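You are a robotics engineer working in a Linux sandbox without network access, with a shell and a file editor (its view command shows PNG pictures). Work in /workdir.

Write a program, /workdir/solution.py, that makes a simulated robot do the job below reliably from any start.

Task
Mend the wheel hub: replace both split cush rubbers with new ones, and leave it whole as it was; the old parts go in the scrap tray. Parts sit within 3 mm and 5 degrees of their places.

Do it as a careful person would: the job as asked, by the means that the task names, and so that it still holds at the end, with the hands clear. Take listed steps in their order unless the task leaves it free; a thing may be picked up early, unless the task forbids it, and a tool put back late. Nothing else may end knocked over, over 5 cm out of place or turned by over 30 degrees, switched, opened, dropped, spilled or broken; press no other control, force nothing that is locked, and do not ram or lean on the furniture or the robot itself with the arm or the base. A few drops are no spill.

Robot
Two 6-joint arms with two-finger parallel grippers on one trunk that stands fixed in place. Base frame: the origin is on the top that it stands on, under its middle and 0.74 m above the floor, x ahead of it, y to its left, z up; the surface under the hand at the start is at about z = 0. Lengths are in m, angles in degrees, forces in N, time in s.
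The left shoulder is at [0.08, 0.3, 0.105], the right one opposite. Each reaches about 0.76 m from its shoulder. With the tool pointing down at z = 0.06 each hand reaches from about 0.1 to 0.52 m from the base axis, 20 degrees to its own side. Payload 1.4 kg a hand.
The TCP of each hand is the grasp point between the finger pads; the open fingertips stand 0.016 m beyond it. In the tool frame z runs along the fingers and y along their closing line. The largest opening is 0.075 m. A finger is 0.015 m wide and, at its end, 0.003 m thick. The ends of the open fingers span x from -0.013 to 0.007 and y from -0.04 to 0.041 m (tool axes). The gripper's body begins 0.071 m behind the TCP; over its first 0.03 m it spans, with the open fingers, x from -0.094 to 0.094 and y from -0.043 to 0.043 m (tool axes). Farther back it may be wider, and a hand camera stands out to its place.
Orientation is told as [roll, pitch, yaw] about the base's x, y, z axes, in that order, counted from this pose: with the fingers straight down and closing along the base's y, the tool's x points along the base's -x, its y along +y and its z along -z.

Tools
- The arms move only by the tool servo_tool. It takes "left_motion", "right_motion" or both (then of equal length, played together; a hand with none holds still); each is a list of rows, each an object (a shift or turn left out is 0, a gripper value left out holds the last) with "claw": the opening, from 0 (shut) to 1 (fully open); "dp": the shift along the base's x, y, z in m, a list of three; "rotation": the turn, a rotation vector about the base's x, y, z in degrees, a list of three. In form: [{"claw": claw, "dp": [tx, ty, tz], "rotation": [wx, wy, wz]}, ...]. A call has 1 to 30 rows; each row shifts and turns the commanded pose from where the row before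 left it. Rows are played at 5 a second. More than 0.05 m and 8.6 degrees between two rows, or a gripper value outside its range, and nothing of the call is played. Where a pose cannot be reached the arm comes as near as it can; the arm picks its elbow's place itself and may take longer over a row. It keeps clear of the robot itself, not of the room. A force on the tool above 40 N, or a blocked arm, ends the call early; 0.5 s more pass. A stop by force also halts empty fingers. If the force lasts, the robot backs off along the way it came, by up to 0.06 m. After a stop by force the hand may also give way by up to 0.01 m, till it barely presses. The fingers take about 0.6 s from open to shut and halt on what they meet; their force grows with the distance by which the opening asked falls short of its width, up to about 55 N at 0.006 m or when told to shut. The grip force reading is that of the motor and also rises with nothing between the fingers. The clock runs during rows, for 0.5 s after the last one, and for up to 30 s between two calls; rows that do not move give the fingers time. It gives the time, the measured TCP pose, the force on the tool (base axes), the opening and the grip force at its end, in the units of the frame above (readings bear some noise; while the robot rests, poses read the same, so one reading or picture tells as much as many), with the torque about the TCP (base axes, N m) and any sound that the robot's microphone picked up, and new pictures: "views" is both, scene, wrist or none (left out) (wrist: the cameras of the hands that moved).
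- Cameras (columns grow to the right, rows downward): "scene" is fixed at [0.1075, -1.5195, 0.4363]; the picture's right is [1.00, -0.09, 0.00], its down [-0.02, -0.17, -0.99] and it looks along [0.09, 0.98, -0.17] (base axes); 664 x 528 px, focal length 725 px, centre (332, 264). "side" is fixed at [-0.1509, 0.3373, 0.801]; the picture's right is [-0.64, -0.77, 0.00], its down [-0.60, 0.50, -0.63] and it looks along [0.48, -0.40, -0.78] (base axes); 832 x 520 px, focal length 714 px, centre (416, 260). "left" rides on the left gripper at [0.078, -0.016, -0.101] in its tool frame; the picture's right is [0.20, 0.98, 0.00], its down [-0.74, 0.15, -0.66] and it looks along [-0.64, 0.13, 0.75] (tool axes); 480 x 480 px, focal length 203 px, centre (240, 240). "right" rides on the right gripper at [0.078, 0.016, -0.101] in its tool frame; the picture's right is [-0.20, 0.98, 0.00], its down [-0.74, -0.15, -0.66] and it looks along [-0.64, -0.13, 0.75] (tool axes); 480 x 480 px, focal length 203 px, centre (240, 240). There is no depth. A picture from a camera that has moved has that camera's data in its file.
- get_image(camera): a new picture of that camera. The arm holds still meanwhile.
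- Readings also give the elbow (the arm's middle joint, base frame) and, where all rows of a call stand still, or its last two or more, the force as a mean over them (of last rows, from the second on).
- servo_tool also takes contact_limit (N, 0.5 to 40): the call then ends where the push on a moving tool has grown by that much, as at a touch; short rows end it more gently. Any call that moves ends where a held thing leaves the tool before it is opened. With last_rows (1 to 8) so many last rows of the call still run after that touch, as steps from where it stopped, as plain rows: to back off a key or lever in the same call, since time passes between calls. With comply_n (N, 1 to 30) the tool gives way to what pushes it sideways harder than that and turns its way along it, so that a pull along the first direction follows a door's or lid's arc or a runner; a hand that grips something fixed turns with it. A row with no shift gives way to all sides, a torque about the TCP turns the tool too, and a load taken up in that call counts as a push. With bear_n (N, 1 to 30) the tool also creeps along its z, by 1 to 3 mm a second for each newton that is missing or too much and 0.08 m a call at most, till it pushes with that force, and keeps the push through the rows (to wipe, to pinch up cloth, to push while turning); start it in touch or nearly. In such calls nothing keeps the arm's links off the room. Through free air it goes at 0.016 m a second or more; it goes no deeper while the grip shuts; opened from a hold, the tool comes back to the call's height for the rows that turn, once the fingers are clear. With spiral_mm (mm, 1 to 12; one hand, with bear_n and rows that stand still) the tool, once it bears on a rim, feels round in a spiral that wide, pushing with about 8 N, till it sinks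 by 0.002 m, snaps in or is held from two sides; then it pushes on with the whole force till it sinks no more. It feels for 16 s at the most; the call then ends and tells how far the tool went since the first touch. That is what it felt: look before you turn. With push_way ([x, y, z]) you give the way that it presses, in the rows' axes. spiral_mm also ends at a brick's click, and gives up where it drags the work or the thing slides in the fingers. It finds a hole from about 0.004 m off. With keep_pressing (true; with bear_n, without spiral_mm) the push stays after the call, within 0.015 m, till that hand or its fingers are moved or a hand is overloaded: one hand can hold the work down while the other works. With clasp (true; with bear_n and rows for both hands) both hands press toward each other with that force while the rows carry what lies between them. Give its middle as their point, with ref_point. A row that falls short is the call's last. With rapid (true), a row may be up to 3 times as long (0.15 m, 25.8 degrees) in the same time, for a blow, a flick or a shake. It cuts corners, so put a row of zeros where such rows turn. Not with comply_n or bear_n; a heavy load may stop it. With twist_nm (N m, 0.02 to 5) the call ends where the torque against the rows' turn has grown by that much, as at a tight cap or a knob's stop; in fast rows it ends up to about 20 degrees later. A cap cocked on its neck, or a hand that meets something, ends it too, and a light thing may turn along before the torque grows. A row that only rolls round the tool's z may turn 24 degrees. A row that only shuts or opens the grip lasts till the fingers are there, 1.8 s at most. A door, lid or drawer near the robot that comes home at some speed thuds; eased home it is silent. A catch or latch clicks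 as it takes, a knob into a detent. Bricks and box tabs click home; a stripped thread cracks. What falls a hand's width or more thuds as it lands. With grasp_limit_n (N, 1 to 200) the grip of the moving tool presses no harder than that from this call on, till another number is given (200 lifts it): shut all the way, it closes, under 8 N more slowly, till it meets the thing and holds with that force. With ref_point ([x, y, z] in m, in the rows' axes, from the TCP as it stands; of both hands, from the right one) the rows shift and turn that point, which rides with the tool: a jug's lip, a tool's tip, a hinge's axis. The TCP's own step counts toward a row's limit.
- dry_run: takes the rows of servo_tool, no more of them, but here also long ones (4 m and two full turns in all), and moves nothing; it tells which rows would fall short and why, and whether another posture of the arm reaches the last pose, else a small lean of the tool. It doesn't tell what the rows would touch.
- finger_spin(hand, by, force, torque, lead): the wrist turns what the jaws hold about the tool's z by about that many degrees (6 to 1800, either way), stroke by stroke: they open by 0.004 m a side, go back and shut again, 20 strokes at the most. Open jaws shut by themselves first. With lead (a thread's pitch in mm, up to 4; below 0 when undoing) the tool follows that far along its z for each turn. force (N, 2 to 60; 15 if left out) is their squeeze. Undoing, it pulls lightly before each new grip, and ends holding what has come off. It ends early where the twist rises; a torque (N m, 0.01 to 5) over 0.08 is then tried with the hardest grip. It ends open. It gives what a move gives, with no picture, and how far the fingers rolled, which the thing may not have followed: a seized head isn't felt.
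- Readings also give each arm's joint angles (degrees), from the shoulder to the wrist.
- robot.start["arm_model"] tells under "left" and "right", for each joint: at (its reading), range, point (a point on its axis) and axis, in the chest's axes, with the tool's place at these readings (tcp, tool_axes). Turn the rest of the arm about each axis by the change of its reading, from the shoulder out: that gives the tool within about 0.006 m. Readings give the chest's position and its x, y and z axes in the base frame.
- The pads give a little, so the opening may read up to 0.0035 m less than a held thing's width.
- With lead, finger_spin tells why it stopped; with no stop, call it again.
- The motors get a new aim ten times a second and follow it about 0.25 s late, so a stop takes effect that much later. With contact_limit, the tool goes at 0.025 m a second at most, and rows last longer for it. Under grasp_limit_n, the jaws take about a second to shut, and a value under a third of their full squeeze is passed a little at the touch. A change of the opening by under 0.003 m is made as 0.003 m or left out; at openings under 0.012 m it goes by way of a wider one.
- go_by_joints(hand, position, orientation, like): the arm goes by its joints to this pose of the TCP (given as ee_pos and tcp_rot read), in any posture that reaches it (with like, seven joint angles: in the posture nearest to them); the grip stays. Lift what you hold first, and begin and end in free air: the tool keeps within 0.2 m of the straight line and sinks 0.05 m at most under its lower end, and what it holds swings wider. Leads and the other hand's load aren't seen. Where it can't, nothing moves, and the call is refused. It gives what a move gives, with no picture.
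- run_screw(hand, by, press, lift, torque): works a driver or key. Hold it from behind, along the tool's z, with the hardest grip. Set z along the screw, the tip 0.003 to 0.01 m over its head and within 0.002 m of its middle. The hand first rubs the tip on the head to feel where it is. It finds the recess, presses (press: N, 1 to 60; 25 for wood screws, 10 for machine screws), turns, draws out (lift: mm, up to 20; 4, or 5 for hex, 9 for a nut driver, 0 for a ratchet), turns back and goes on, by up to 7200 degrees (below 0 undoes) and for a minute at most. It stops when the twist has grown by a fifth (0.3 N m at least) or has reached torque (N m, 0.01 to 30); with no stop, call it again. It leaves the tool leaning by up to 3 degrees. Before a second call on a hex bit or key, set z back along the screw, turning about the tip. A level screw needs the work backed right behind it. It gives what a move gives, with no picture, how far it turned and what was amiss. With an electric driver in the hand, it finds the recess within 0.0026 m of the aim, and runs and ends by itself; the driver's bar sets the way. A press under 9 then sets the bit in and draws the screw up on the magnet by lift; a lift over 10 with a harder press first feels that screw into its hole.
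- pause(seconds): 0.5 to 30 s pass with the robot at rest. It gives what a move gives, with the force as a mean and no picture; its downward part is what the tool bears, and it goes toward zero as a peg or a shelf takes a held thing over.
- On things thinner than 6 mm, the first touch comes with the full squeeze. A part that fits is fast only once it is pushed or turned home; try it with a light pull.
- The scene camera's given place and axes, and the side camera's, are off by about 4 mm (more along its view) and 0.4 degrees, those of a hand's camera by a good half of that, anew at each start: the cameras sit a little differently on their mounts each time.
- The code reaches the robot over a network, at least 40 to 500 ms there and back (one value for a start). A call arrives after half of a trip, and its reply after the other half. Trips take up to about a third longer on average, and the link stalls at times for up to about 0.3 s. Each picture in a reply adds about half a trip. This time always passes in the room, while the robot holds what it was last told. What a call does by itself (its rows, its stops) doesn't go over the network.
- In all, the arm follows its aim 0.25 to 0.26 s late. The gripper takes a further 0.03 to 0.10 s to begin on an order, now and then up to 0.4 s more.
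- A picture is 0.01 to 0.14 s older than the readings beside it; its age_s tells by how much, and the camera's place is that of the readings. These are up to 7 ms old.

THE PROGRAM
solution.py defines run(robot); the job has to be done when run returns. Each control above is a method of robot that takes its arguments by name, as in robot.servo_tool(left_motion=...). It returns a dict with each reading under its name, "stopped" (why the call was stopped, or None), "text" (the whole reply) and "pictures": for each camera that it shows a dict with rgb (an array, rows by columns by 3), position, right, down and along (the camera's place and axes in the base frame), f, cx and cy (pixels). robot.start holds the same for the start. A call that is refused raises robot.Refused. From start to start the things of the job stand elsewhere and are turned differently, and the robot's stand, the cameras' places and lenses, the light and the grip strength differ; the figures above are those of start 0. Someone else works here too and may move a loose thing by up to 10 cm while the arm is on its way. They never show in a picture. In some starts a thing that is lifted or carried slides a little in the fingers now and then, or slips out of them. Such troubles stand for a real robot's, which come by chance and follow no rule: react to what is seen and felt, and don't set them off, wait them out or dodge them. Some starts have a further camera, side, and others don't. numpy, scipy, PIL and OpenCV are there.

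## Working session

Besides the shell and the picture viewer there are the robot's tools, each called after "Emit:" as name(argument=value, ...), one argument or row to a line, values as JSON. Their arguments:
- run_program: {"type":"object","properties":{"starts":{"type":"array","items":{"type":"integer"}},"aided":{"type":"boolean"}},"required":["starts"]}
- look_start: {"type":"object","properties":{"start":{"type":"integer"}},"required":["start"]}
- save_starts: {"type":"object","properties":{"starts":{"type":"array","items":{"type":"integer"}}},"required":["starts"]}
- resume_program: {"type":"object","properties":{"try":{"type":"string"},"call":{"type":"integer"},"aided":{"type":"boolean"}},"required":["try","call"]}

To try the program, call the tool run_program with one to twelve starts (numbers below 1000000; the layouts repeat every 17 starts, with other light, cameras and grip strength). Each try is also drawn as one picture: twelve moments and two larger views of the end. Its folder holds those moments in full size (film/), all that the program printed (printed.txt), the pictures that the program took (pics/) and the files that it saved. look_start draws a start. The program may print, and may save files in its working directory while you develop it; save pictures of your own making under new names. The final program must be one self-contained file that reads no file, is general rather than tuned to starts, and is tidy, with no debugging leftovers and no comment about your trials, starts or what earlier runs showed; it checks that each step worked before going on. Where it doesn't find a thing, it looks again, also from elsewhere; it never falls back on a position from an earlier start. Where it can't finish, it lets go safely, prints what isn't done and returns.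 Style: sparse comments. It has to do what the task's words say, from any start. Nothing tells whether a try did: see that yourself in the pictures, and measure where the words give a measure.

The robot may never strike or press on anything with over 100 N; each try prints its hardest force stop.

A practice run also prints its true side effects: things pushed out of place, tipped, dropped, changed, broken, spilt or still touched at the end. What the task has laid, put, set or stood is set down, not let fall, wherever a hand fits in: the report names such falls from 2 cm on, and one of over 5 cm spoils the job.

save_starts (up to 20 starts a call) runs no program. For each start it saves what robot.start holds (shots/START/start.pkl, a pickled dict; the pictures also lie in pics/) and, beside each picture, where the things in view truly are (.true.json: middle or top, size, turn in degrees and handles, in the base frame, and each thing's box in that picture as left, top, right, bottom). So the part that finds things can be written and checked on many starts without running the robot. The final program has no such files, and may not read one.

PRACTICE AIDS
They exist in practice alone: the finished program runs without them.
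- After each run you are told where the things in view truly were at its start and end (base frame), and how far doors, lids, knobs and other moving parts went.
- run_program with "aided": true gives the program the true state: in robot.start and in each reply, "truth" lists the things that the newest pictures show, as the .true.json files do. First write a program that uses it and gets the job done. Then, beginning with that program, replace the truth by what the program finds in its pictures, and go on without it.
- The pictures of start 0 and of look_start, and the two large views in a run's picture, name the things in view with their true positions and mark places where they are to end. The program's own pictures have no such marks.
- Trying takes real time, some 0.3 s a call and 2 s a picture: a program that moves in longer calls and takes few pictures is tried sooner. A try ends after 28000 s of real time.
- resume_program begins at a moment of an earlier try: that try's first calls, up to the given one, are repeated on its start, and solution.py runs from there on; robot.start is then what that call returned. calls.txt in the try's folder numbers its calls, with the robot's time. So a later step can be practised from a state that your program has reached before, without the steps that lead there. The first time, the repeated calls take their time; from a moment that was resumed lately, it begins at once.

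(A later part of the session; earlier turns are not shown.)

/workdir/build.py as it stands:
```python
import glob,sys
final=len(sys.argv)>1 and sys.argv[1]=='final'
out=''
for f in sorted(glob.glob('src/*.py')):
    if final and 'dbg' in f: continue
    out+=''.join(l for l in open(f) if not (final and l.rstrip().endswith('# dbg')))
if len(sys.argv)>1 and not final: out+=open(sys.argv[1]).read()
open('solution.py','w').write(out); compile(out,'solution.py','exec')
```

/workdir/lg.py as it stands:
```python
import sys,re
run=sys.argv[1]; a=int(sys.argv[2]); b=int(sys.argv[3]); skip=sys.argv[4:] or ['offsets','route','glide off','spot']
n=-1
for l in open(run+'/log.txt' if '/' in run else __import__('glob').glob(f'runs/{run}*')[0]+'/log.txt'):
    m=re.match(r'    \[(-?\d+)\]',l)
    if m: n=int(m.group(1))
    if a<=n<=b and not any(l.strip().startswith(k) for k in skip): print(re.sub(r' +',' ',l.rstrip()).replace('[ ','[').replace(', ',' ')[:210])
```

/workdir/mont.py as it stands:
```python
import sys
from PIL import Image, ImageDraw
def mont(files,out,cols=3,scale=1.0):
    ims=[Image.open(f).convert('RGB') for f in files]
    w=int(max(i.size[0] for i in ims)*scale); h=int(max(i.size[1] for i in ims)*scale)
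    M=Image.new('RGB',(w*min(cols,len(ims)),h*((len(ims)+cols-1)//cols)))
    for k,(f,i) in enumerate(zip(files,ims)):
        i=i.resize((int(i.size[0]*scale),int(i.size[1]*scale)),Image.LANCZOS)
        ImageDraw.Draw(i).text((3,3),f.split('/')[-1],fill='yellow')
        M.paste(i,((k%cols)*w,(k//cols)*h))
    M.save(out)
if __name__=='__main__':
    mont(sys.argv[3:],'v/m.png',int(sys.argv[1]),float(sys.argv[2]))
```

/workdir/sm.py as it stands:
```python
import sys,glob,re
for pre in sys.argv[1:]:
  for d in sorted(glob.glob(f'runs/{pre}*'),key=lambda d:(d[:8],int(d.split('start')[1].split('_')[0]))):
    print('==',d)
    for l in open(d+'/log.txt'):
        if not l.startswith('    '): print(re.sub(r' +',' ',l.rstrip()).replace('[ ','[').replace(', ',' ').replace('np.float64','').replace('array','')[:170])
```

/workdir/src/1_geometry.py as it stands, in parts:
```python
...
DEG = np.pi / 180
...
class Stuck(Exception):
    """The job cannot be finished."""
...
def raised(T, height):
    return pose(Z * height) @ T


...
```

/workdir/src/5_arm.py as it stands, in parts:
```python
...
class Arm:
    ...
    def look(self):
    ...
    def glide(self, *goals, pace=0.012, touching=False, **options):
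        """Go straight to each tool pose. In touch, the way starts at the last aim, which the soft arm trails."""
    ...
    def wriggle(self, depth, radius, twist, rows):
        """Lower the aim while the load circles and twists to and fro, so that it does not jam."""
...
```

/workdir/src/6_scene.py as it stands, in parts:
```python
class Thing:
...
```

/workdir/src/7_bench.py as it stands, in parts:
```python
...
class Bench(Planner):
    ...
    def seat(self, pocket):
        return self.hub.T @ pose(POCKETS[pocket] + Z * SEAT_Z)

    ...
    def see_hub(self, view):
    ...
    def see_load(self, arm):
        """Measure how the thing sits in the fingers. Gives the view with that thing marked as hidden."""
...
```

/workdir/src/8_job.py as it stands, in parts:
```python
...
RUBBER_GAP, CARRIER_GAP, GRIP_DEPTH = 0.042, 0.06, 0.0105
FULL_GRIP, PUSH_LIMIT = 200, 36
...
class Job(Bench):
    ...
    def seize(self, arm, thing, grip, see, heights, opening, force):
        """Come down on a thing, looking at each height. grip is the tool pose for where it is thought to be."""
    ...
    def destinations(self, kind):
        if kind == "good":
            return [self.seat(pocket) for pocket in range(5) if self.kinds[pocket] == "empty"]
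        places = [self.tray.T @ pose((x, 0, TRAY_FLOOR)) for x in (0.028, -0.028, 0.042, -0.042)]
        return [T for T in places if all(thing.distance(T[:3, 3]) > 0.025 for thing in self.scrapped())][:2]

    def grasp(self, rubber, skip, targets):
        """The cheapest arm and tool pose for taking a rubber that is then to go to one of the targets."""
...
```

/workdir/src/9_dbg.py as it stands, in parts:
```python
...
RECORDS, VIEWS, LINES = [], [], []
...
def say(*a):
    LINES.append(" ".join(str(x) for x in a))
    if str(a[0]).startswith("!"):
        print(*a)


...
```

```bash
cd /workdir && python3 sm.py 017 | grep -v -E "wall|pockets|in tray|grasp"
```

```text
== runs/017_start3
 take carrier right [1.93 1.79] [50. 21. 83. 62. 93. 14.]
 lift [-2.5 -3.8 -7.8]
 park [250. -196. -56.] rot [-0. 0. -8.6] 0.67
 pull [-6.9 -7.5 -6.6 -1.3]
 pull [-4.8 -12.6 -13.3 -15.1]
 insert 1 0.17 0
 line 59 [0.6 0.1 22. ] true z 22 tilt 0
 entry 60 [0.2 0.3 9.6] true z 10 tilt 1 [0. -3.4 3.9]
 push 62 4.5 [-1.8 1.2 1.4] true z 4 tilt 1
 push 63 1.5 [-2.5 0.8 5.2] true z 2 tilt 1
 push 64 1.0 [-4.3 0. 10.5] true z 1 tilt 1
 push 65 -0.1 [-0.5 -2.8 18.2] true z 0 tilt 1
 push 66 -0.0 [-2.7 -2.4 21.3] true z 0 tilt 1
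 seat error -0.0
 insert 3 0.44 0
 line 78 [1.6 -0.1 21.5] true z 21 tilt 0
 line 79 [2.1 0.5 17.8] true z 18 tilt 0
 line 80 [2.4 -0.1 16.9] true z 17 tilt 0
 entry 81 [1. -0. 12.7] true z 12 tilt 1 [0.2 -4. 7.4]
! 82 the rubber does not go into its pocket
 insert 3 0.39 0
 line 85 [-2.4 -0.2 23.6] true z 24 tilt 1
 line 86 [-3.7 1.2 18.3] true z 18 tilt 1
 line 87 [-3.5 0.1 16.2] true z 17 tilt 1
 entry 88 [-1.6 -0.3 9.4] true z 9 tilt 1 [1. 1.8 3.2]
 push 90 7.5 [-2.4 -1.5 3.3] true z 7 tilt 1
 push 91 4.0 [-1.7 -1.4 5.7] true z 4 tilt 2
 push 92 0.5 [0.4 0.1 9.1] true z 1 tilt 2
 push 93 0.6 [1.9 0.4 18.1] true z 0 tilt 2
 seat error 0.5
 seat errors [(0.1) (0.2) (0.8) (0.4) (0.0)]
 take carrier right [1.88 0.99] [28. -7. 127. 54. 90. 1.]
 lift [-0.2 0.5 -7.5]
 mount [0. 0.] [13.8 14.1 14.2 14. 13.8] [-1.3 -0.6 -7.2]
 pushed 0.004 [0.9 1.2 1.6 1.4 1. ] [-2.8 -1.7 -5. ]
 pushed 0.007 [0.9 1.1 1.5 1.6 1.2] [-2.6 -3.4 -6.4]
 carrier [0.1 0.5 90.7] rot [-0.1 0.5 0. ]
== runs/017_start5
 take carrier right [2.78 1.5] [44. 22. 81. 72. 91. 5.]
 lift [-3.1 -2.4 -8.9]
 park [330. -260. -56.] rot [-0. 0. -27.6] 0.64
 pull [-7.5 -7.2 -4.4 -0.7]
 pull [-9.7 -11.8 -12.2 -12.8]
 insert 3 0.31 0
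 line 61 [2.8 -0.6 19.9] true z 20 tilt 0
 line 62 [2.9 0.5 19. ] true z 19 tilt 1
 line 63 [3.4 0.1 17.3] true z 17 tilt 0
 entry 64 [0.9 0.2 9.4] true z 10 tilt 1 [1.9 0.5 5.5]
 push 66 6.8 [1.2 -0.6 7.5] true z 7 tilt 2
 push 67 4.5 [4.3 -0.9 13.1] true z 5 tilt 2
 push 68 0.8 [0.8 -3. 10.6] true z 1 tilt 2
 push 69 -0.0 [4.3 -1.2 17.9] true z 0 tilt 1
 push 70 0.2 [4.1 -1.1 22.1] true z 0 tilt 2
 seat error 0.0
! 75 the good rubber is not where it was thought to be
 insert 1 0.24 8
 line 83 [2.6 -2. 20.9] true z 21 tilt 1
 line 84 [1.7 -0.3 19.1] true z 20 tilt 1
 line 85 [1.6 0.5 16.7] true z 17 tilt 1
 entry 86 [-0.1 1.4 8.6] true z 9 tilt 2 [1.5 1.2 5.7]
 push 88 5.8 [1.7 1.9 8.4] true z 7 tilt 2
 push 89 3.2 [1.2 1.6 11. ] true z 4 tilt 2
 push 90 0.6 [1.8 1.1 9.5] true z 1 tilt 2
 push 91 0.0 [2.2 2.3 17.3] true z 1 tilt 3
 push 92 -0.1 [1.6 1. 20.5] true z 1 tilt 3
 seat error -0.2
 seat errors [(0.1) (-0.2) (0.8) (0.1) (0.1)]
 take carrier right [inf 0.68] [9. 6. 114. 54. 91. -2.]
 lift [0.3 0.1 -8. ]
 mount [0. 0.] [14.9 15. 14.3 13.7 14.1] [-0.3 -0.4 -3.9]
 pushed 0.004 [1.1 1.4 1.6 1.4 1.1] [-3.2 -3.4 -4.3]
 pushed 0.007 [0.9 1.2 1.3 1.1 0.8] [-2.9 -2.6 -3.2]
 carrier [-0.2 0. 91.3] rot [0.3 0.2 0.1]
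== runs/017_start8
 take carrier left [0.64 3.39] [32. -8. 113. 66. 91. -5.]
 lift [-1.7 1.5 -8.3]
 park [170. 12. -56.] rot [0. -0. -39.3] 0.63
 pull [-11.1 -12.6 -12.7 -11.6]
 pull [-10.4 -11.5 -12.8 -13.1]
 insert 1 0.0 0
 line 65 [2.9 -0.6 20.9] true z 22 tilt 1
 line 66 [2.7 -0.4 18.3] true z 19 tilt 0
 line 67 [3. -0.3 17.6] true z 19 tilt 0
 entry 68 [5.5 2.3 13.4] true z 14 tilt 0 [2.3 -0.2 20.6]
! 69 the rubber does not go into its pocket
 insert 1 0.0 0
 line 72 [2.1 -0.3 20.8] true z 22 tilt 1
 line 73 [2. 0.7 18.2] true z 19 tilt 1
 line 74 [1.3 1. 17.4] true z 19 tilt 1
 entry 75 [3.2 0.3 12.7] true z 14 tilt 1 [-0.5 -0.6 13.8]
! 76 the rubber does not go into its pocket
 insert 1 0.0 0
 line 79 [-3.4 0.1 20.5] true z 22 tilt 0
 line 80 [-2.4 0.1 17.6] true z 19 tilt 0
 line 81 [-2.7 0.2 17.7] true z 19 tilt 0
 entry 82 [-1.8 -0.3 9. ] true z 10 tilt 0 [2.3 -1.7 4.8]
 push 84 6.2 [1. -1.6 8.4] true z 7 tilt 0
 push 85 3.2 [-1. -0.6 11.4] true z 5 tilt 0
 push 86 1.2 [0.2 -1.9 14.9] true z 2 tilt 0
 push 87 -1.0 [0.6 -0.9 18.6] true z 0 tilt 0
 push 88 -1.0 [0. -0.4 23.6] true z 0 tilt 0
 seat error -0.8
 note 95 stopped in row 3 (left hand): the arm was blocked; the commanded pose is now the measured one None
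 note 96 stopped in row 2 (left hand): the arm was blocked; the commanded pose is now the measured one None
 insert 3 0.0 0
 line 101 [-2.1 0.1 20.2] true z 22 tilt 1
 line 102 [-2.7 0. 18.7] true z 20 tilt 1
 line 103 [-2.3 0.1 17. ] true z 18 tilt 1
 entry 104 [-1.1 -0.5 8.5] true z 10 tilt 1 [0. -1.7 4.9]
 push 106 5.4 [-0.5 1.4 8.5] true z 7 tilt 1
 push 107 2.8 [0.4 -2.7 14.7] true z 5 tilt 1
 push 108 0.8 [-0.2 -2. 16.2] true z 2 tilt 1
 push 109 -1.3 [2. -2.3 19.8] true z 0 tilt 1
 push 110 -1.0 [0.9 -0.8 22.5] true z 0 tilt 1
 seat error -0.8
 seat errors [(-0.2) (0.1) (0.0) (0.3) (-0.1)]
 take carrier left [0.0 2.84] [75. 17. 99. 56. 91. -1.]
 lift [0. -0.8 -7.7]
 mount [0. 0.] [11.9 11.9 12. 12. 11.9] [2.1 -1.7 -5. ]
 pushed 0.004 [-0.3 0.3 0.7 0.4 -0.2] [-0.5 -0.4 3.5]
 carrier [-0.1 0.2 90.9] rot [0.1 0.3 -0.1]
== runs/017_start11
 take carrier right [2.12 1.37] [43. 20. 83. 70. 90. 12.]
 lift [-2.2 -2.3 -7.7]
 park [314. -260. -56.] rot [0. 0. -29.1] 0.64
 pull [-7.9 -8.2 -8.2 -1.1]
 pull [-6.6 -11.1 -9.9 -0.4]
 insert 3 0.23 0
 line 61 [3.9 0.8 19.8] true z 21 tilt 1
 line 62 [4.1 0.4 19. ] true z 20 tilt 1
 line 63 [3. -0.3 17.7] true z 18 tilt 1
 entry 64 [0.4 0.8 10.2] true z 11 tilt 1 [0.2 0.3 4.1]
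 push 66 6.0 [0.4 3.1 5.9] true z 7 tilt 1
 push 67 2.0 [-1.5 -0.5 6.8] true z 3 tilt 2
 push 68 -0.4 [0.4 1.5 9.7] true z 0 tilt 2
 push 69 -0.0 [1.1 4.2 19.2] true z 0 tilt 2
 seat error 0.3
! 75 the good rubber is not where it was thought to be
 insert 1 0.0 8
 line 85 [2.5 -0.2 20.7] true z 20 tilt 1
 line 86 [1.9 -0.4 18.9] true z 19 tilt 1
 line 87 [3. -1.1 16. ] true z 16 tilt 1
 entry 88 [0.2 -2. 10.3] true z 10 tilt 0 [1.5 -2.4 3.1]
 push 90 8.6 [1.5 -2.5 6.6] true z 8 tilt 1
 push 91 6.2 [0.4 -0.5 8.5] true z 6 tilt 1
 push 92 2.9 [1.8 -1.2 11.2] true z 3 tilt 1
 push 93 2.4 [0.1 0.3 12.1] true z 2 tilt 1
 push 94 0.5 [0.1 -0.3 15.9] true z 0 tilt 1
 push 95 0.4 [-0.8 0.8 20.8] true z 0 tilt 1
 seat error 0.3
 seat errors [(0.3) (0.1) (0.6) (0.8) (0.1)]
 take carrier right [3.27 0.64] [7. 2. 118. 54. 89. 5.]
 lift [0.8 0. -7.7]
 mount [0. 0.] [13.5 14. 14.7 14.7 13.9] [1.1 0.7 -4.4]
 pushed 0.004 [1.2 1.8 2.1 1.7 1.2] [1.2 2.3 -0.7]
 pushed 0.007 [1. 1.4 1.6 1.4 1. ] [-3.1 -1.1 -4.7]
 carrier [-0.1 0.4 91.3] rot [0. 0.4 0.5]
```

View /workdir/runs/017_start3/film.png

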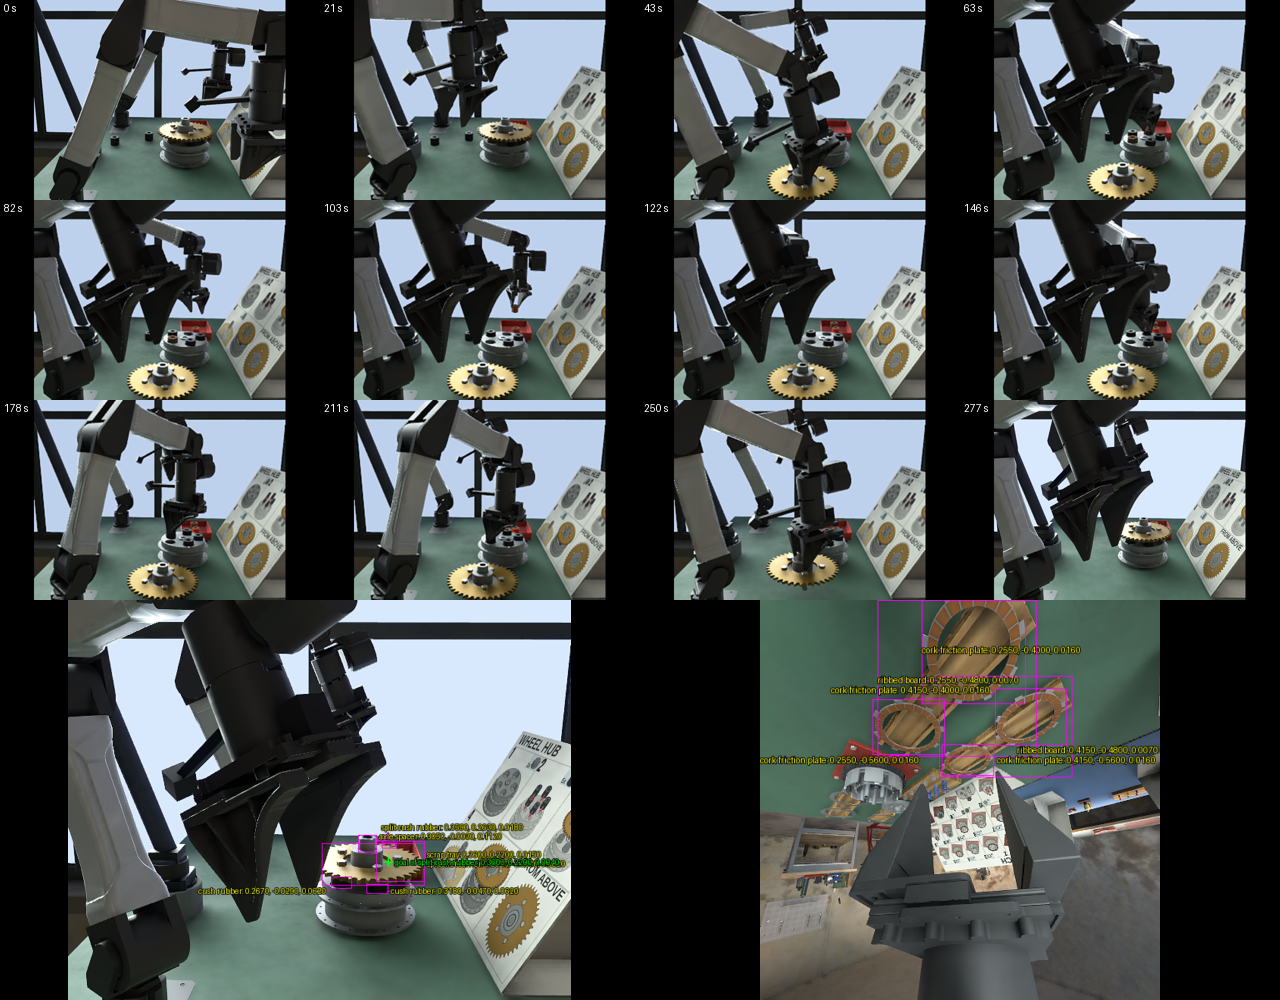

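```bash
cd /workdir && python3 lg.py 017_start3 4 16; grep -n "wheel h" runs/017_start3/log.txt | cut -c1-250 | head
```

```text
 [4] t 14.5 left [0.1853 0.1679 0.1803] [-1.4 -7.7 -43.2] F [1.0 0.8 0.8] w 0.0751 0.1
 [5] t 17.7 left [0.2555 0.3324 0.2084] [0.0 -24.7 9.8] F [1.1 -0.5 0.8] w 0.0751 0.0
 [6] t 21.5 right [0.1802 -0.1785 0.1801] [0.4 -4.9 44.6] F [0.6 0.0 1.5] w 0.0751 0.0
 take carrier right [1.93 1.79] [50. 21. 83. 62. 93. 14.]
 [7] t 24.4 right [0.3091 -0.0067 0.1556] [0.2 -13.7 35.5] F [-2.3 -1.7 -2.0] w 0.0599 0.0
 carrier [311.8 -0.3 92.2] rot [0.1 -0. 0.7] 0.83
 share 0.93
 [8] t 26.2 right [0.3063 -0.0093 0.1251] [0.0 -14.6 36.2] F [2.0 2.3 0.9] w 0.0599 0.1
 carrier [311.1 0.7 90.8] rot [0.1 0. 0.7] 0.88
 share 0.87
 [9] t 28.1 right [0.3078 -0.0084 0.1104] [0.0 -14.8 36.2] F [0.8 0.7 1.6] w 0.0599 0.0
 [10] t 29.4 right [0.3079 -0.0088 0.1098] [-0.1 -15.0 36.3] F [1.9 2.4 3.0] w 0.0475 54.1
 [11] t 31.8 right [0.3052 -0.0115 0.14] [-0.4 -13.8 36.4] F [-2.5 -3.8 -7.8] w 0.0475 53.7
 TRUTH sprocke [0.307 -0.004 0.111] -90.0 1; axle sp [0.308 -0.003 0.141] -90.0 1
 lift [-2.5 -3.8 -7.8]
 [12] t 32.9 right [0.307 -0.0091 0.1451] [-0.2 -14.5 36.1] F [-0.1 -0.1 -7.4] w 0.0475 54.6
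 TRUTH sprocke [0.309 -0.001 0.116] -90.0 1; axle sp [0.309 -0.001 0.146] -90.0 1
 carrier [310.7 -0.5 125.6] rot [-0.1 0.2 0.4] 0.84
 hold [24.3 0.3 106.8] rot [51.2 -156.3 -6.8] world [310.4 -0.7 35.6] rot [-0.1 0.2 0.4]
 park [250. -196. -56.] rot [-0. 0. -8.6] 0.67
 [13] t 36.9 right [0.2423 -0.2009 0.1004] [0.5 -14.9 26.7] F [0.4 -0.7 -5.4] w 0.0475 54.1
 TRUTH cush ru [0.356 0.0 0.062] -90.0 0; sprocke [0.247 -0.196 0.074] -100.0 1; axle sp [0.247 -0.196 0.104] -100.0 1; split c [0.324 0.044 0.062] -90.0 0
 carrier [247.5 -195.1 81.4] rot [0.4 0.1 -8.7] 0.91
 hold [24.7 0.6 106.8] rot [51. -156.2 -6.9] world [247.4 -194.5 -8.6] rot [0.4 0.1 -8.7]
 [14] t 38.9 right [0.2436 -0.2018 0.0651] [0.3 -14.7 27.0] F [-1.0 1.2 -4.8] w 0.0475 53.8
 TRUTH sprocke [0.248 -0.196 0.038] -99.0 0; axle sp [0.248 -0.196 0.068] -99.0 0
 [15] t 40.6 right [0.2452 -0.2021 0.0519] [0.3 -14.6 27.1] F [-4.1 2.8 14.4] w 0.0475 54.0
 TRUTH sprocke [0.249 -0.196 0.026] -99.0 0; axle sp [0.249 -0.196 0.056] -99.0 0
 [16] t 42.8 right [0.2448 -0.2015 0.0526] [0.3 -14.7 27.2] F [-0.8 -0.4 -0.1] w 0.0605 0.0
2:      TRUTH cush ru [0.075, 0.091, 0.014] -122.0 0; cush ru [0.189, 0.14, 0.014] 139.0 0; cush ru [0.324, -0.044, 0.062] -90.0 0; sprocke [0.31, 0.0, 0.082] -90.0 0; axle sp [0.31, 0.0, 0.112] -90.0 0; split c [0.273, -0.027, 0.062] -90.0 0; scrap 
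145:      TRUTH cush ru [0.357, 0.001, 0.063] -90.0 2; cush ru [0.274, 0.029, 0.064] -90.0 2; cush ru [0.325, -0.043, 0.064] -90.0 2; split c [0.274, -0.026, 0.066] -89.0 1; wheel h [0.311, 0.001, 0.035] -90.0 2
148:      TRUTH cush ru [0.359, 0.003, 0.063] -90.0 4; cush ru [0.277, 0.03, 0.068] -90.0 4; cush ru [0.327, -0.041, 0.067] -90.0 4; split c [0.275, -0.024, 0.073] -89.0 1; wheel h [0.312, 0.002, 0.038] -90.0 4
152:      TRUTH cush ru [0.35, -0.003, 0.062] -90.0 0; cush ru [0.267, 0.025, 0.062] -90.0 0; cush ru [0.318, -0.047, 0.062] -90.0 0; split c [0.274, -0.029, 0.103] -89.0 0; wheel h [0.304, -0.003, 0.033] -90.0 0
343:      TRUTH cush ru [0.35, -0.003, 0.062] -91.0 0; cush ru [0.267, -0.029, 0.062] -164.0 2; wheel h [0.304, -0.003, 0.033] -91.0 0
```

```bash
cd /workdir && grep -h "  pull " runs/01[2-7]*/log.txt | tr -d '\n' | cut -c1-2000; echo; cat > e_pull.py <<'EOF'


def hubtruth():
    out = []
    for t in RECORDS[-1][1].get("truth") or []:
        if t["name"] in ("wheel hub",) or t["name"].startswith("split"):
            out.append(f"{t['name'][:5]} {t['centre']} {t['yaw']} tilt {t['tilt']}")
    return out


def pull(self, pocket):
    rubber = Thing(self.kinds[pocket], self.seat(pocket))
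    arm, grip = self.grasp(rubber, (self.hub,), self.destinations(rubber.kind) or [rubber.T])

    def see():
        self.see_hub(arm.look())
        return self.seat(pocket)

    self.seize(arm, rubber, grip, see, (0.045, 0.016), RUBBER_GAP, FULL_GRIP)
    start, self.kinds[pocket] = arm.T, None
    for i in range(7):
        arm.wriggle(-0.003, 0, 10 * DEG, 11)
        say("   pull", round((arm.T - start)[2, 3] * 1000, 1), arm.force, hubtruth())
    arm.glide(raised(start, 0.045), pace=0.006, touching=True, look=True)
    say("   pull", hubtruth())
    self.kinds[pocket] = "empty"
    self.see_hub(self.see_load(arm))
    if "split" not in self.kinds:
        raise Stuck("end")


Job.pull = pull
EOF
python3 build.py e_pull.py
```

```text
  pull [-3.1, -10.7, -11.4, -7.7]  pull [-8.3, -9.0, -10.6, -1.9]  pull [-9.9, -13.8, -11.0, -12.7]  pull [-9.0, -11.2, -11.8, -2.9]  pull [-8.9, -9.4, -9.9, -1.4]  pull [-8.4, -4.9, -10.8, -1.0]  pull [-7.6, -8.8, -6.0, -2.9]  pull [-6.6, -13.7, -13.1, -13.9]  pull [-8.2, -12.4, -11.8, -14.5]  pull [-2.8, -6.5, -2.9, -1.8]  pull [-7.5, -12.1, -12.8, -10.7]  pull [-10.1, -12.5, -13.7, -14.5]  pull [-9.8, -12.4, -11.5, -12.7]  pull [-7.7, -7.8, -9.7, -2.1]  pull [-2.0, -10.5, -6.3, -1.6]  pull [-6.3, -6.9, -2.8, -1.6]  pull [-4.5, -8.4, -1.5, -0.6]  pull [-10.9, -11.6, -12.2, 0.7]  pull [-0.6, -8.9, -3.7, -4.9]  pull [-10.1, -12.0, -14.0, -12.8]  pull [-9.0, -12.3, -12.8, -13.0]  pull [-8.7, -12.6, -12.0, -13.5]  pull [-9.1, -10.1, -10.8, -2.9]  pull [-5.9, -7.3, -4.4, -2.4]  pull [-5.7, -12.6, -13.3, -13.4]  pull [-12.8, -13.2, -12.4, -13.6]  pull [-10.3, -12.9, -13.2, -12.6]  pull [-7.9, -8.2, -8.2, -1.1]  pull [-6.6, -11.1, -9.9, -0.4]  pull [-6.9, -7.5, -6.6, -1.3]  pull [-4.8, -12.6, -13.3, -15.1]  pull [-7.5, -7.2, -4.4, -0.7]  pull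 [-9.7, -11.8, -12.2, -12.8]  pull [-11.1, -12.6, -12.7, -11.6]  pull [-10.4, -11.5, -12.8, -13.1]
```

Emit:
run_program(
  starts=[3,8],
  aided=true,
)

```text
start 3: the program ran to its end; ended at 136 s after 52 calls; force stops 0; side effects: split rubber is still touched; picture: runs/018_start3/film.png
truly, at the start (base frame, m): cush rubber middle [0.075, 0.091, 0.014], turned -122.0 degrees; cush rubber middle [0.189, 0.14, 0.014], turned 139.0 degrees; cush rubber middle [0.324, -0.044, 0.062], turned -90.0 degrees; sprocket carrier middle [0.31, 0.0, 0.082], turned -90.0 degrees; axle spacer middle [0.31, 0.0, 0.112], turned -90.0 degrees; split cush rubber middle [0.273, -0.027, 0.062], turned -90.0 degrees; scrap tray top [0.36, 0.22, 0.004], turned -90.0 degrees; scrap tray middle [0.36, 0.22, 0.015], turned -90.0 degrees; cork friction plate middle [0.415, -0.4, 0.016], turned -12.0 degrees; cork friction plate middle [0.255, -0.4, 0.016], turned -64.0 degrees; ribbed board middle [0.415, -0.48, 0.007], turned -90.0 degrees; ribbed board middle [0.255, -0.48, 0.007], turned -90.0 degrees; cork friction plate middle [0.415, -0.56, 0.016], turned -38.0 degrees; wheel hub middle [0.31, 0.0, 0.033], turned -90.0 degrees; wheel hub leaflet middle [0.542, -0.001, 0.133], turned -88.0 degrees
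truly, at the end (base frame, m): cush rubber middle [0.356, 0.0, 0.062], turned -90.0 degrees; cush rubber middle [0.075, 0.091, 0.014], turned -122.0 degrees; cush rubber middle [0.273, 0.027, 0.062], turned -90.0 degrees; cush rubber middle [0.189, 0.14, 0.014], turned 139.0 degrees; cush rubber middle [0.324, -0.044, 0.062], turned -90.0 degrees; sprocket carrier middle [0.251, -0.197, 0.026], turned -99.0 degrees; axle spacer middle [0.251, -0.197, 0.056], turned -99.0 degrees; split cush rubber middle [0.36, 0.192, 0.018], turned -90.0 degrees; split cush rubber middle [0.272, -0.028, 0.106], turned -90.0 degrees; scrap tray top [0.36, 0.22, 0.004], turned -90.0 degrees; wheel hub middle [0.31, 0.0, 0.033], turned -90.0 degrees; cork friction plate middle [0.255, -0.4, 0.016], turned -64.0 degrees; ribbed board middle [0.255, -0.48, 0.007], turned -90.0 degrees; cork friction plate middle [0.255, -0.56, 0.016], turned -90.0 degrees; wheel hub leaflet middle [0.542, -0.001, 0.133], turned -88.0 degrees; cork friction plate middle [0.415, -0.4, 0.016], turned -12.0 degrees
!! ~~~~^^
  File "solution.py", line 1475, in step
    return self.pull(self.kinds.index("split"))
           ~~~~~~~~~^^^^^^^^^^^^^^^^^^^^^^^^^^^
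  File "solution.py", line 1629, in pull
    raise Stuck("end")
<run_path>.Stuck: end

start 8: the program ran to its end; ended at 162 s after 58 calls; force stops 0; side effects: split rubber is still touched; picture: runs/018_start8/film.png
truly, at the start (base frame, m): cush rubber middle [0.007, 0.42, 0.014], turned -30.0 degrees; cush rubber middle [0.33, 0.322, 0.014], turned 177.0 degrees; cush rubber middle [0.274, 0.156, 0.062], turned -90.0 degrees; sprocket carrier middle [0.26, 0.2, 0.082], turned -90.0 degrees; axle spacer middle [0.26, 0.2, 0.112], turned -90.0 degrees; split cush rubber middle [0.223, 0.173, 0.062], turned -90.0 degrees; scrap tray top [0.21, 0.519, 0.004], turned -22.0 degrees; ribbed board middle [0.365, -0.28, 0.007], turned -90.0 degrees; cork friction plate middle [0.365, -0.36, 0.016], turned -38.0 degrees; wheel hub leaflet middle [0.541, 0.231, 0.133], turned -91.0 degrees; cork friction plate middle [0.365, -0.2, 0.016], turned -12.0 degrees; wheel hub middle [0.26, 0.2, 0.033], turned -90.0 degrees; ribbed board middle [0.205, -0.28, 0.007], turned -90.0 degrees; cork friction plate middle [0.205, -0.36, 0.016], turned -90.0 degrees; parts board middle [0.38, -0.55, 0.011], turned -90.0 degrees; clutch leaflet middle [0.555, -0.55, 0.133], turned -90.0 degrees
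truly, at the end (base frame, m): cush rubber middle [0.306, 0.2, 0.062], turned -90.0 degrees; cush rubber middle [0.007, 0.42, 0.014], turned -30.0 degrees; cush rubber middle [0.223, 0.227, 0.062], turned -90.0 degrees; cush rubber middle [0.33, 0.322, 0.014], turned 177.0 degrees; cush rubber middle [0.274, 0.156, 0.062], turned -90.0 degrees; sprocket carrier middle [0.173, 0.012, 0.026], turned -128.0 degrees; axle spacer middle [0.173, 0.012, 0.056], turned -128.0 degrees; split cush rubber middle [0.237, 0.509, 0.018], turned -91.0 degrees; split cush rubber middle [0.223, 0.171, 0.105], turned -90.0 degrees; wheel hub middle [0.26, 0.2, 0.033], turned -90.0 degrees; cork friction plate middle [0.205, -0.36, 0.016], turned -90.0 degrees; cork friction plate middle [0.365, -0.36, 0.016], turned -38.0 degrees; ribbed board middle [0.205, -0.28, 0.007], turned -90.0 degrees; ribbed board middle [0.365, -0.28, 0.007], turned -90.0 degrees; parts board middle [0.38, -0.55, 0.011], turned -90.0 degrees; cork friction plate middle [0.205, -0.2, 0.016], turned -64.0 degrees
!! ~~~~^^
  File "solution.py", line 1475, in step
    return self.pull(self.kinds.index("split"))
           ~~~~~~~~~^^^^^^^^^^^^^^^^^^^^^^^^^^^
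  File "solution.py", line 1629, in pull
    raise Stuck("end")
<run_path>.Stuck: end
```

```bash
cd /workdir && python3 sm.py 018 | grep -E "==|pull"
```

```text
== runs/018_start3
 pull 1.5 [-1.2 1.9 -2.5] ['split [0.323 0.044 0.064] -91.0 tilt 0' 'split [0.273 -0.027 0.062] -90.0 tilt 0' 'wheel [0.31 0.0 0.033] -90.0 tilt 0']
 pull 4.7 [3.3 -2.7 -2. ] ['split [0.323 0.044 0.066] -91.0 tilt 1' 'split [0.273 -0.027 0.062] -90.0 tilt 0' 'wheel [0.31 0.0 0.033] -90.0 tilt 0']
 pull 8.3 [-3.6 5.4 -4.9] ['split [0.323 0.043 0.07] -91.0 tilt 0' 'split [0.273 -0.027 0.062] -90.0 tilt 0' 'wheel [0.31 0.0 0.033] -90.0 tilt 0']
 pull 10.8 [-2.1 2.3 -2.9] ['split [0.324 0.043 0.073] -90.0 tilt 0' 'split [0.273 -0.027 0.062] -90.0 tilt 0' 'wheel [0.31 0.0 0.033] -90.0 tilt 0']
 pull 16.3 [-1.5 1.3 -1.5] ['split [0.324 0.042 0.078] -90.0 tilt 0' 'split [0.273 -0.027 0.062] -90.0 tilt 0' 'wheel [0.31 0.0 0.033] -90.0 tilt 0']
 pull 17.9 [-1.6 2.2 -1.2] ['split [0.324 0.043 0.08] -90.0 tilt 0' 'split [0.273 -0.027 0.062] -90.0 tilt 0' 'wheel [0.31 0.0 0.033] -90.0 tilt 0']
 pull 21.7 [-0.2 -0.2 0.2] ['split [0.323 0.043 0.084] -90.0 tilt 0' 'split [0.273 -0.027 0.062] -90.0 tilt 0' 'wheel [0.31 0.0 0.033] -90.0 tilt 0']
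 pull ['split [0.322 0.043 0.107] -90.0 tilt 0' 'split [0.273 -0.027 0.062] -90.0 tilt 0' 'wheel [0.31 0.0 0.033] -90.0 tilt 0']
 pull 1.1 [-0.6 3.7 -0.7] ['split [0.36 0.192 0.018] -90.0 tilt 0' 'split [0.272 -0.028 0.063] -91.0 tilt 0' 'wheel [0.31 0.0 0.033] -90.0 tilt 0']
 pull 3.4 [2.1 -2.4 -1. ] ['split [0.36 0.192 0.018] -90.0 tilt 0' 'split [0.272 -0.028 0.065] -91.0 tilt 0' 'wheel [0.31 0.0 0.033] -90.0 tilt 0']
 pull 6.1 [-1.6 4.2 -5.6] ['split [0.36 0.192 0.018] -90.0 tilt 0' 'split [0.272 -0.028 0.068] -91.0 tilt 0' 'wheel [0.31 0.0 0.033] -90.0 tilt 0']
 pull 9.7 [-0.2 3. -4.6] ['split [0.36 0.192 0.018] -90.0 tilt 0' 'split [0.272 -0.028 0.071] -90.0 tilt 0' 'wheel [0.31 0.0 0.033] -90.0 tilt 0']
 pull 13.9 [0.7 -2.2 0.2] ['split [0.36 0.192 0.018] -90.0 tilt 0' 'split [0.272 -0.029 0.076] -90.0 tilt 0' 'wheel [0.31 0.0 0.033] -90.0 tilt 0']
 pull 18.0 [0.1 1.8 -0.4] ['split [0.36 0.192 0.018] -90.0 tilt 0' 'split [0.272 -0.028 0.08] -90.0 tilt 0' 'wheel [0.31 0.0 0.033] -90.0 tilt 0']
 pull 20.8 [-0.9 2.8 -1. ] ['split [0.36 0.192 0.018] -90.0 tilt 0' 'split [0.273 -0.028 0.083] -90.0 tilt 0' 'wheel [0.31 0.0 0.033] -90.0 tilt 0']
 pull ['split [0.36 0.192 0.018] -90.0 tilt 0' 'split [0.272 -0.028 0.106] -90.0 tilt 0' 'wheel [0.31 0.0 0.033] -90.0 tilt 0']
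 File "solution.py" line 1629 in pull
== runs/018_start8
 pull 1.7 [0.2 -0.3 -2.8] ['split [0.275 0.245 0.063] -92.0 tilt 0' 'split [0.223 0.173 0.062] -90.0 tilt 0' 'wheel [0.26 0.2 0.033] -90.0 tilt 0']
 pull 4.4 [-1. -1.7 -3.4] ['split [0.275 0.245 0.066] -92.0 tilt 0' 'split [0.223 0.173 0.062] -90.0 tilt 0' 'wheel [0.26 0.2 0.033] -90.0 tilt 0']
 pull 7.9 [1.4 -0.3 -2.7] ['split [0.275 0.244 0.069] -92.0 tilt 0' 'split [0.223 0.173 0.062] -90.0 tilt 0' 'wheel [0.26 0.2 0.033] -90.0 tilt 0']
 pull 11.0 [-2.1 0.3 -5.2] ['split [0.275 0.245 0.073] -92.0 tilt 0' 'split [0.223 0.173 0.062] -90.0 tilt 0' 'wheel [0.26 0.2 0.033] -90.0 tilt 0']
 pull 14.8 [0.4 -1.1 -0.9] ['split [0.276 0.245 0.077] -91.0 tilt 0' 'split [0.223 0.173 0.062] -90.0 tilt 0' 'wheel [0.26 0.2 0.033] -90.0 tilt 0']
 pull 17.6 [0.3 1. -0.7] ['split [0.275 0.244 0.079] -91.0 tilt 0' 'split [0.223 0.173 0.062] -90.0 tilt 0' 'wheel [0.26 0.2 0.033] -90.0 tilt 0']
 pull 20.8 [-0.8 0. -0.2] ['split [0.275 0.245 0.083] -91.0 tilt 0' 'split [0.223 0.173 0.062] -90.0 tilt 0' 'wheel [0.26 0.2 0.033] -90.0 tilt 0']
 pull ['split [0.275 0.245 0.106] -91.0 tilt 1' 'split [0.223 0.173 0.062] -90.0 tilt 0' 'wheel [0.26 0.2 0.033] -90.0 tilt 0']
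 pull 0.8 [-2.9 2. -3.5] ['split [0.224 0.173 0.063] -92.0 tilt 0' 'wheel [0.26 0.2 0.033] -90.0 tilt 0']
 pull 4.1 [-2.6 1.3 -5.3] ['split [0.224 0.173 0.066] -91.0 tilt 0' 'wheel [0.26 0.2 0.033] -90.0 tilt 0']
 pull 6.7 [-1.3 2.4 -5.4] ['split [0.224 0.172 0.069] -91.0 tilt 1' 'wheel [0.26 0.2 0.033] -90.0 tilt 0']
 pull 10.2 [-2.1 1.4 -4.6] ['split [0.224 0.172 0.072] -91.0 tilt 0' 'wheel [0.26 0.2 0.033] -90.0 tilt 0']
 pull 13.7 [-0.7 1.4 -0.9] ['split [0.223 0.171 0.076] -90.0 tilt 0' 'wheel [0.26 0.2 0.033] -90.0 tilt 0']
 pull 16.6 [-1.1 0.1 -0.7] ['split [0.223 0.172 0.079] -90.0 tilt 0' 'wheel [0.26 0.2 0.033] -90.0 tilt 0']
 pull 19.4 [-0.5 0.6 0.5] ['split [0.222 0.171 0.081] -90.0 tilt 1' 'wheel [0.26 0.2 0.033] -90.0 tilt 0']
 pull ['split [0.223 0.171 0.105] -90.0 tilt 1' 'wheel [0.26 0.2 0.033] -90.0 tilt 0']
 File "solution.py" line 1629 in pull
```

```bash
cd /workdir && python3 lg.py 014_start6 8 24; ls runs/014_start6/*.jpg | head -20
```

```text
 [8] t 26.2 right [0.3091 -0.0529 0.1286] [-0.7 -8.2 33.0] F [-0.1 -0.6 -0.4] w 0.06 0.0
 carrier [309.8 -49.6 90.3] rot [-0. -0. 0.1] 0.89
 share 0.85
 [9] t 28.2 right [0.3089 -0.0519 0.1135] [-1.0 -8.4 33.5] F [1.2 1.2 0.9] w 0.06 0.1
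 [10] t 29.4 right [0.3088 -0.0525 0.1112] [-1.0 -8.4 33.5] F [2.1 1.6 0.2] w 0.06 0.1
 [11] t 30.8 right [0.3084 -0.0521 0.1112] [-0.8 -8.7 33.3] F [2.2 3.8 1.3] w 0.0475 60.1
 TRUTH axle sp [0.31 -0.051 0.112] -90.0 0
 [12] t 33.3 right [0.309 -0.0525 0.1451] [-0.9 -8.6 33.3] F [-2.7 -1.4 -8.1] w 0.0475 60.0
 TRUTH sprocke [0.31 -0.051 0.115] -90.0 0; axle sp [0.311 -0.051 0.145] -90.0 0
 lift [-2.7 -1.4 -8.1]
 [13] t 34.5 right [0.3083 -0.0527 0.1472] [-0.9 -8.5 33.4] F [-1.7 -2.2 -8.7] w 0.0475 60.4
 TRUTH sprocke [0.31 -0.051 0.118] -90.0 0; axle sp [0.31 -0.051 0.148] -90.0 0
 carrier [309.1 -50.2 126.1] rot [-0.1 -0.1 0.3] 0.85
 hold [11.8 -0.3 107.9] rot [53. -164. -3.9] world [309.3 -50.4 36.1] rot [-0.1 -0.1 0.3]
 park [138. 44. -56.] rot [0. -0. 41.3] 0.93
 [14] t 39.9 right [0.1382 0.0401 0.103] [-1.2 -8.4 74.2] F [-0.9 -0.8 -5.5] w 0.0475 60.0
 TRUTH sprocke [0.139 0.042 0.069] -49.0 1; axle sp [0.138 0.041 0.099] -49.0 1; split c [0.324 -0.006 0.062] -90.0 0
 carrier [136.1 42.5 82. ] rot [0.2 -0.5 41.2] 0.82
 hold [12. 0.2 107.8] rot [53. -164.3 -3.7] world [136.8 43.1 -8. ] rot [0.2 -0.5 41.2]
 [15] t 42.0 right [0.1416 0.0422 0.0628] [-0.8 -8.2 74.5] F [0.1 0.2 -5.9] w 0.0475 60.6
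 TRUTH sprocke [0.142 0.043 0.029] -49.0 1; axle sp [0.142 0.043 0.059] -49.0 1
 [16] t 43.6 right [0.1398 0.0415 0.0585] [-0.8 -8.0 74.7] F [1.4 3.0 8.5] w 0.0475 60.2
 TRUTH sprocke [0.142 0.042 0.026] -49.0 0; axle sp [0.142 0.041 0.056] -49.0 0
 [17] t 45.0 right [0.14 0.0415 0.0559] [-0.7 -7.9 74.7] F [1.1 -0.8 1.5] w 0.0595 0.1
 [18] t 47.2 right [0.1414 0.042 0.1137] [-0.7 -8.0 74.7] F [-0.5 -1.2 -0.6] w 0.0595 0.0
 carrier [138.5 44.2 39.2] rot [0.9 -0.2 41.4] 0.9
 share 0.9
 [19] t 50.3 right [0.311 -0.0511 0.1619] [-0.4 -19.9 47.0] F [1.5 2.3 1.6] w 0.0746 0.1
 TRUTH cush ru [0.356 -0.05 0.062] -90.0 0; cush ru [0.324 -0.094 0.062] -90.0 0
 hub [309. -48.4 61.7] rot [0.3 -0.1 -0.1] 0.94
 pockets ['good' 'split' 'good' 'split' 'good'] [None None None None None]
 grasp split rubber left 1.3 lean 0 [45. 25. 82. 68. 90. 95.]
 [20] t 54.8 right [0.2245 -0.4147 0.2095] [-0.1 -25.3 -34.8] F [-0.1 -0.5 0.4] w 0.0746 0.0
 [21] t 58.3 left [0.3173 -0.0166 0.1361] [-4.7 -0.1 50.5] F [1.8 -1.1 2.6] w 0.0419 0.1
 hub [311.5 -51.6 63.6] rot [-0.2 0.1 -0.5] 0.93
 [22] t 60.2 left [0.3202 -0.0194 0.1052] [-4.6 0.4 49.7] F [-0.9 0.1 1.3] w 0.0419 0.2
 hub [311.3 -52. 62.6] rot [-0.1 -0.1 -0.5] 0.94
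 [23] t 62.0 left [0.3207 -0.0197 0.0897] [-4.6 0.7 49.3] F [0.8 -2.1 0.6] w 0.0419 0.2
 [24] t 63.2 left [0.32 -0.0214 0.0905] [-4.7 0.7 49.1] F [-2.0 2.0 -0.8] w 0.0419 0.2
runs/014_start6/o000_left.jpg
runs/014_start6/o000_right.jpg
runs/014_start6/o001_left.jpg
runs/014_start6/o002_right.jpg
runs/014_start6/o004_left.jpg
runs/014_start6/o006_right.jpg
runs/014_start6/o007_right.jpg
runs/014_start6/o008_right.jpg
runs/014_start6/o013_right.jpg
runs/014_start6/o014_right.jpg
runs/014_start6/o018_right.jpg
runs/014_start6/o019_right.jpg
runs/014_start6/o021_left.jpg
runs/014_start6/o022_left.jpg
runs/014_start6/o030_left.jpg
runs/014_start6/o031_left.jpg
runs/014_start6/o036_left.jpg
runs/014_start6/o037_left.jpg
runs/014_start6/o038_left.jpg
runs/014_start6/o046_left.jpg
```

```bash
cd /workdir && python3 sm.py 014_start6 | tail -32; grep -n "carrier" runs/014_start6/log.txt | sed -n '12,40p' | cut -c1-170
```

```text
 mount [0. 0.0022] [18.2 17.1 19.5 22.2 21.4] [-0.3 -2.5 9.8]
 mount [0. -0.0022] [19.4 19. 21.4 23.2 22. ] [-3.2 -4.6 12.7]
 mount [0.0044 0. ] [19.8 19.1 21. 22.8 22. ] [-4.9 -5.5 15.7]
 mount [-0.0044 0. ] [16.3 16. 18.6 20.5 19.1] [-4.9 -3.4 12. ]
! 139 the pins do not go into the rubbers
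 park [154. 92. -56.] rot [-0. -0. 31.] 0.65
! 140 the carrier is not seen in the fingers
 park [154. 92. -56.] rot [-0. -0. 31.] 0.65
! 141 the carrier is not seen in the fingers
 park [154. 92. -56.] rot [-0. -0. 31.] 0.65
! 142 the carrier is not seen in the fingers
 park [154. 92. -56.] rot [-0. -0. 31.] 0.65
! 143 the carrier is not seen in the fingers
 park [154. 92. -56.] rot [-0. -0. 31.] 0.65
! 144 the carrier is not seen in the fingers
 park [154. 92. -56.] rot [-0. -0. 31.] 0.65
! 145 the carrier is not seen in the fingers
 park [154. 92. -56.] rot [-0. -0. 31.] 0.65
! 146 the carrier is not seen in the fingers
 park [154. 92. -56.] rot [-0. -0. 31.] 0.65
! 147 the carrier is not seen in the fingers
!! arm)
 File "solution.py" line 1095 in see_load
<run_path>.Retry: the carrier is not seen in the fingers

During handling of the above exception another exception occurred:

Traceback (most recent call last):
 File "solution.py" line 1490 in run
 File "solution.py" line 1481 in work
<run_path>.Stuck: the carrier is not seen in the fingers

416:      carrier [140.5  43.2  73.2] rot [ 0.3  0.2 41.1] 0.86
421:      carrier [310.2 -50.1 126.1] rot [-0.3 -0.2  0.3] 0.89
435:      carrier [311.6 -50.1 108.8] rot [-2.5  4.2  0.1] 0.89
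441:      carrier [307.3 -53.1 117.7] rot [-3.4  5.2 -0.2] 0.9
455:      carrier [310.4 -50.5 109.4] rot [-2.1  3.1 -0.2] 0.88
461:      carrier [307.2 -53.4 118.2] rot [-3.1  4.4 -0.4] 0.88
474:      carrier [313.3 -48.8 109.1] rot [-2.4  2.9 -0.7] 0.83
480:      carrier [312.8 -48.5 117.3] rot [-2.8  3.4 -0.8] 0.82
494:      carrier [310.5 -46.4 108.9] rot [-2.7  1.8 -3.8] 0.82
500:      carrier [309.6 -48.1 117.5] rot [-3.3  2.4 -4. ] 0.83
514:      carrier [311.1 -50.9 110.2] rot [-1.9  1.9 -0.5] 0.75
520:      carrier [311.1 -51.7 118.2] rot [-2.6  2.4 -0.9] 0.77
528:      carrier [308.  -53.1 110.1] rot [-1.9  1.4  0. ] 0.76
534:      carrier [305.8 -55.2 114.7] rot [-2.9  2.4  0.1] 0.76
542:      carrier [311.9 -46.4 107.3] rot [-1.8  1.7  0.2] 0.64
543:      carrier [311.4 -46.6 107.3] rot [-2.   2.1  0.2] 0.65
557:      carrier [159.4  86.4  76.2] rot [-0.6  0.4 31. ] 0.61
558:      carrier [159.4  86.4  76.2] rot [-0.6  0.4 31. ] 0.61
559:! 140 the carrier is not seen in the fingers
564:      carrier [154.3  92.4  78.4] rot [-0.2 -0.1 31.2] 0.6
565:      carrier [154.3  92.4  78.4] rot [-0.2 -0.1 31.2] 0.6
566:! 141 the carrier is not seen in the fingers
571:      carrier [154.5  93.   79.1] rot [ 0.2 -0.1 31.3] 0.61
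572:      carrier [154.5  93.   79.1] rot [ 0.2 -0.1 31.3] 0.61
573:! 142 the carrier is not seen in the fingers
578:      carrier [154.1  91.6  78.1] rot [ 0.2 -0.1 31.4] 0.59
579:      carrier [154.1  91.6  78.1] rot [ 0.2 -0.1 31.4] 0.59
580:! 143 the carrier is not seen in the fingers
585:      carrier [154.   93.3  80.7] rot [ 0.  -0.4 30.9] 0.61
```

```bash
cd /workdir && ls runs/014_start6/o1[1-4]*; python3 mont.py 3 0.55 runs/014_start6/o113_right.jpg runs/014_start6/o134_right.jpg runs/014_start6/o141_right.jpg 2>&1 | tail -1; python3 sm.py 014_start6 | head -50 | tail -36
```

```text
runs/014_start6/o111_right.jpg
runs/014_start6/o112_right.jpg
runs/014_start6/o116_right.jpg
runs/014_start6/o117_right.jpg
runs/014_start6/o121_right.jpg
runs/014_start6/o122_right.jpg
runs/014_start6/o126_right.jpg
runs/014_start6/o127_right.jpg
runs/014_start6/o131_right.jpg
runs/014_start6/o132_right.jpg
runs/014_start6/o134_right.jpg
runs/014_start6/o135_right.jpg
runs/014_start6/o137_right.jpg
runs/014_start6/o140_right.jpg
runs/014_start6/o141_right.jpg
runs/014_start6/o142_right.jpg
runs/014_start6/o143_right.jpg
runs/014_start6/o144_right.jpg
runs/014_start6/o145_right.jpg
runs/014_start6/o146_right.jpg
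runs/014_start6/o147_right.jpg
FileNotFoundError: [Errno 2] No such file or directory: 'runs/014_start6/o113_right.jpg'
 entry [0. 0.] 10.6 7.4 [0.5 -2.3 4.9]
 pushed 0.008 -1.0 [-2.3 2.6 -0.1]
 seat error 0.1
 grasp good rubber right 0.53 lean 0 [18. 12. 112. 56. 91. 90.]
 insert 3 0.07 0
 entry [0. 0.] 11.4 inf [1.5 2. 4.8]
 entry [0.0022 0. ] 9.0 9.8 [1.7 4. 7.7]
 entry [-0.0022 0. ] inf 10.5 [-1.2 -2.2 2.7]
 pushed 0.008 6.2 [-2.6 -0.7 8. ]
 pushed 0.011 5.2 [-3.3 -2.7 2.2]
 pushed 0.014 5.2 [-2. -3.2 3.7]
 seat error 10.3
 pockets ['good' 'good' 'good' 'good' 'good'] ['good' 'good' 'good' 'good' 'good']
 seat errors [(0.0) (0.5) (0.4) inf (0.0)]
 take carrier right [1.35 0.56] [77. 19. 96. 56. 91. 3.]
 lift [-0.1 -0.3 -8.1]
 mount [0. 0.] [16.3 16.7 21.3 23.7 20.6] [2.6 3. 12.1]
 mount [0.0022 0. ] [17.7 17.8 21.3 23.4 21.1] [0. 0.2 11.7]
 mount [-0.0022 0. ] [17.5 17.3 20.7 23.1 21.1] [-1.9 -0.5 9.4]
 mount [0. 0.0022] [18.2 17.1 19.5 22.2 21.4] [-0.3 -2.5 9.8]
 mount [0. -0.0022] [19.4 19. 21.4 23.2 22. ] [-3.2 -4.6 12.7]
 mount [0.0044 0. ] [19.8 19.1 21. 22.8 22. ] [-4.9 -5.5 15.7]
 mount [-0.0044 0. ] [16.3 16. 18.6 20.5 19.1] [-4.9 -3.4 12. ]
! 139 the pins do not go into the rubbers
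 park [154. 92. -56.] rot [-0. -0. 31.] 0.65
! 140 the carrier is not seen in the fingers
 park [154. 92. -56.] rot [-0. -0. 31.] 0.65
! 141 the carrier is not seen in the fingers
 park [154. 92. -56.] rot [-0. -0. 31.] 0.65
! 142 the carrier is not seen in the fingers
 park [154. 92. -56.] rot [-0. -0. 31.] 0.65
! 143 the carrier is not seen in the fingers
 park [154. 92. -56.] rot [-0. -0. 31.] 0.65
! 144 the carrier is not seen in the fingers
 park [154. 92. -56.] rot [-0. -0. 31.] 0.65
! 145 the carrier is not seen in the fingers
```

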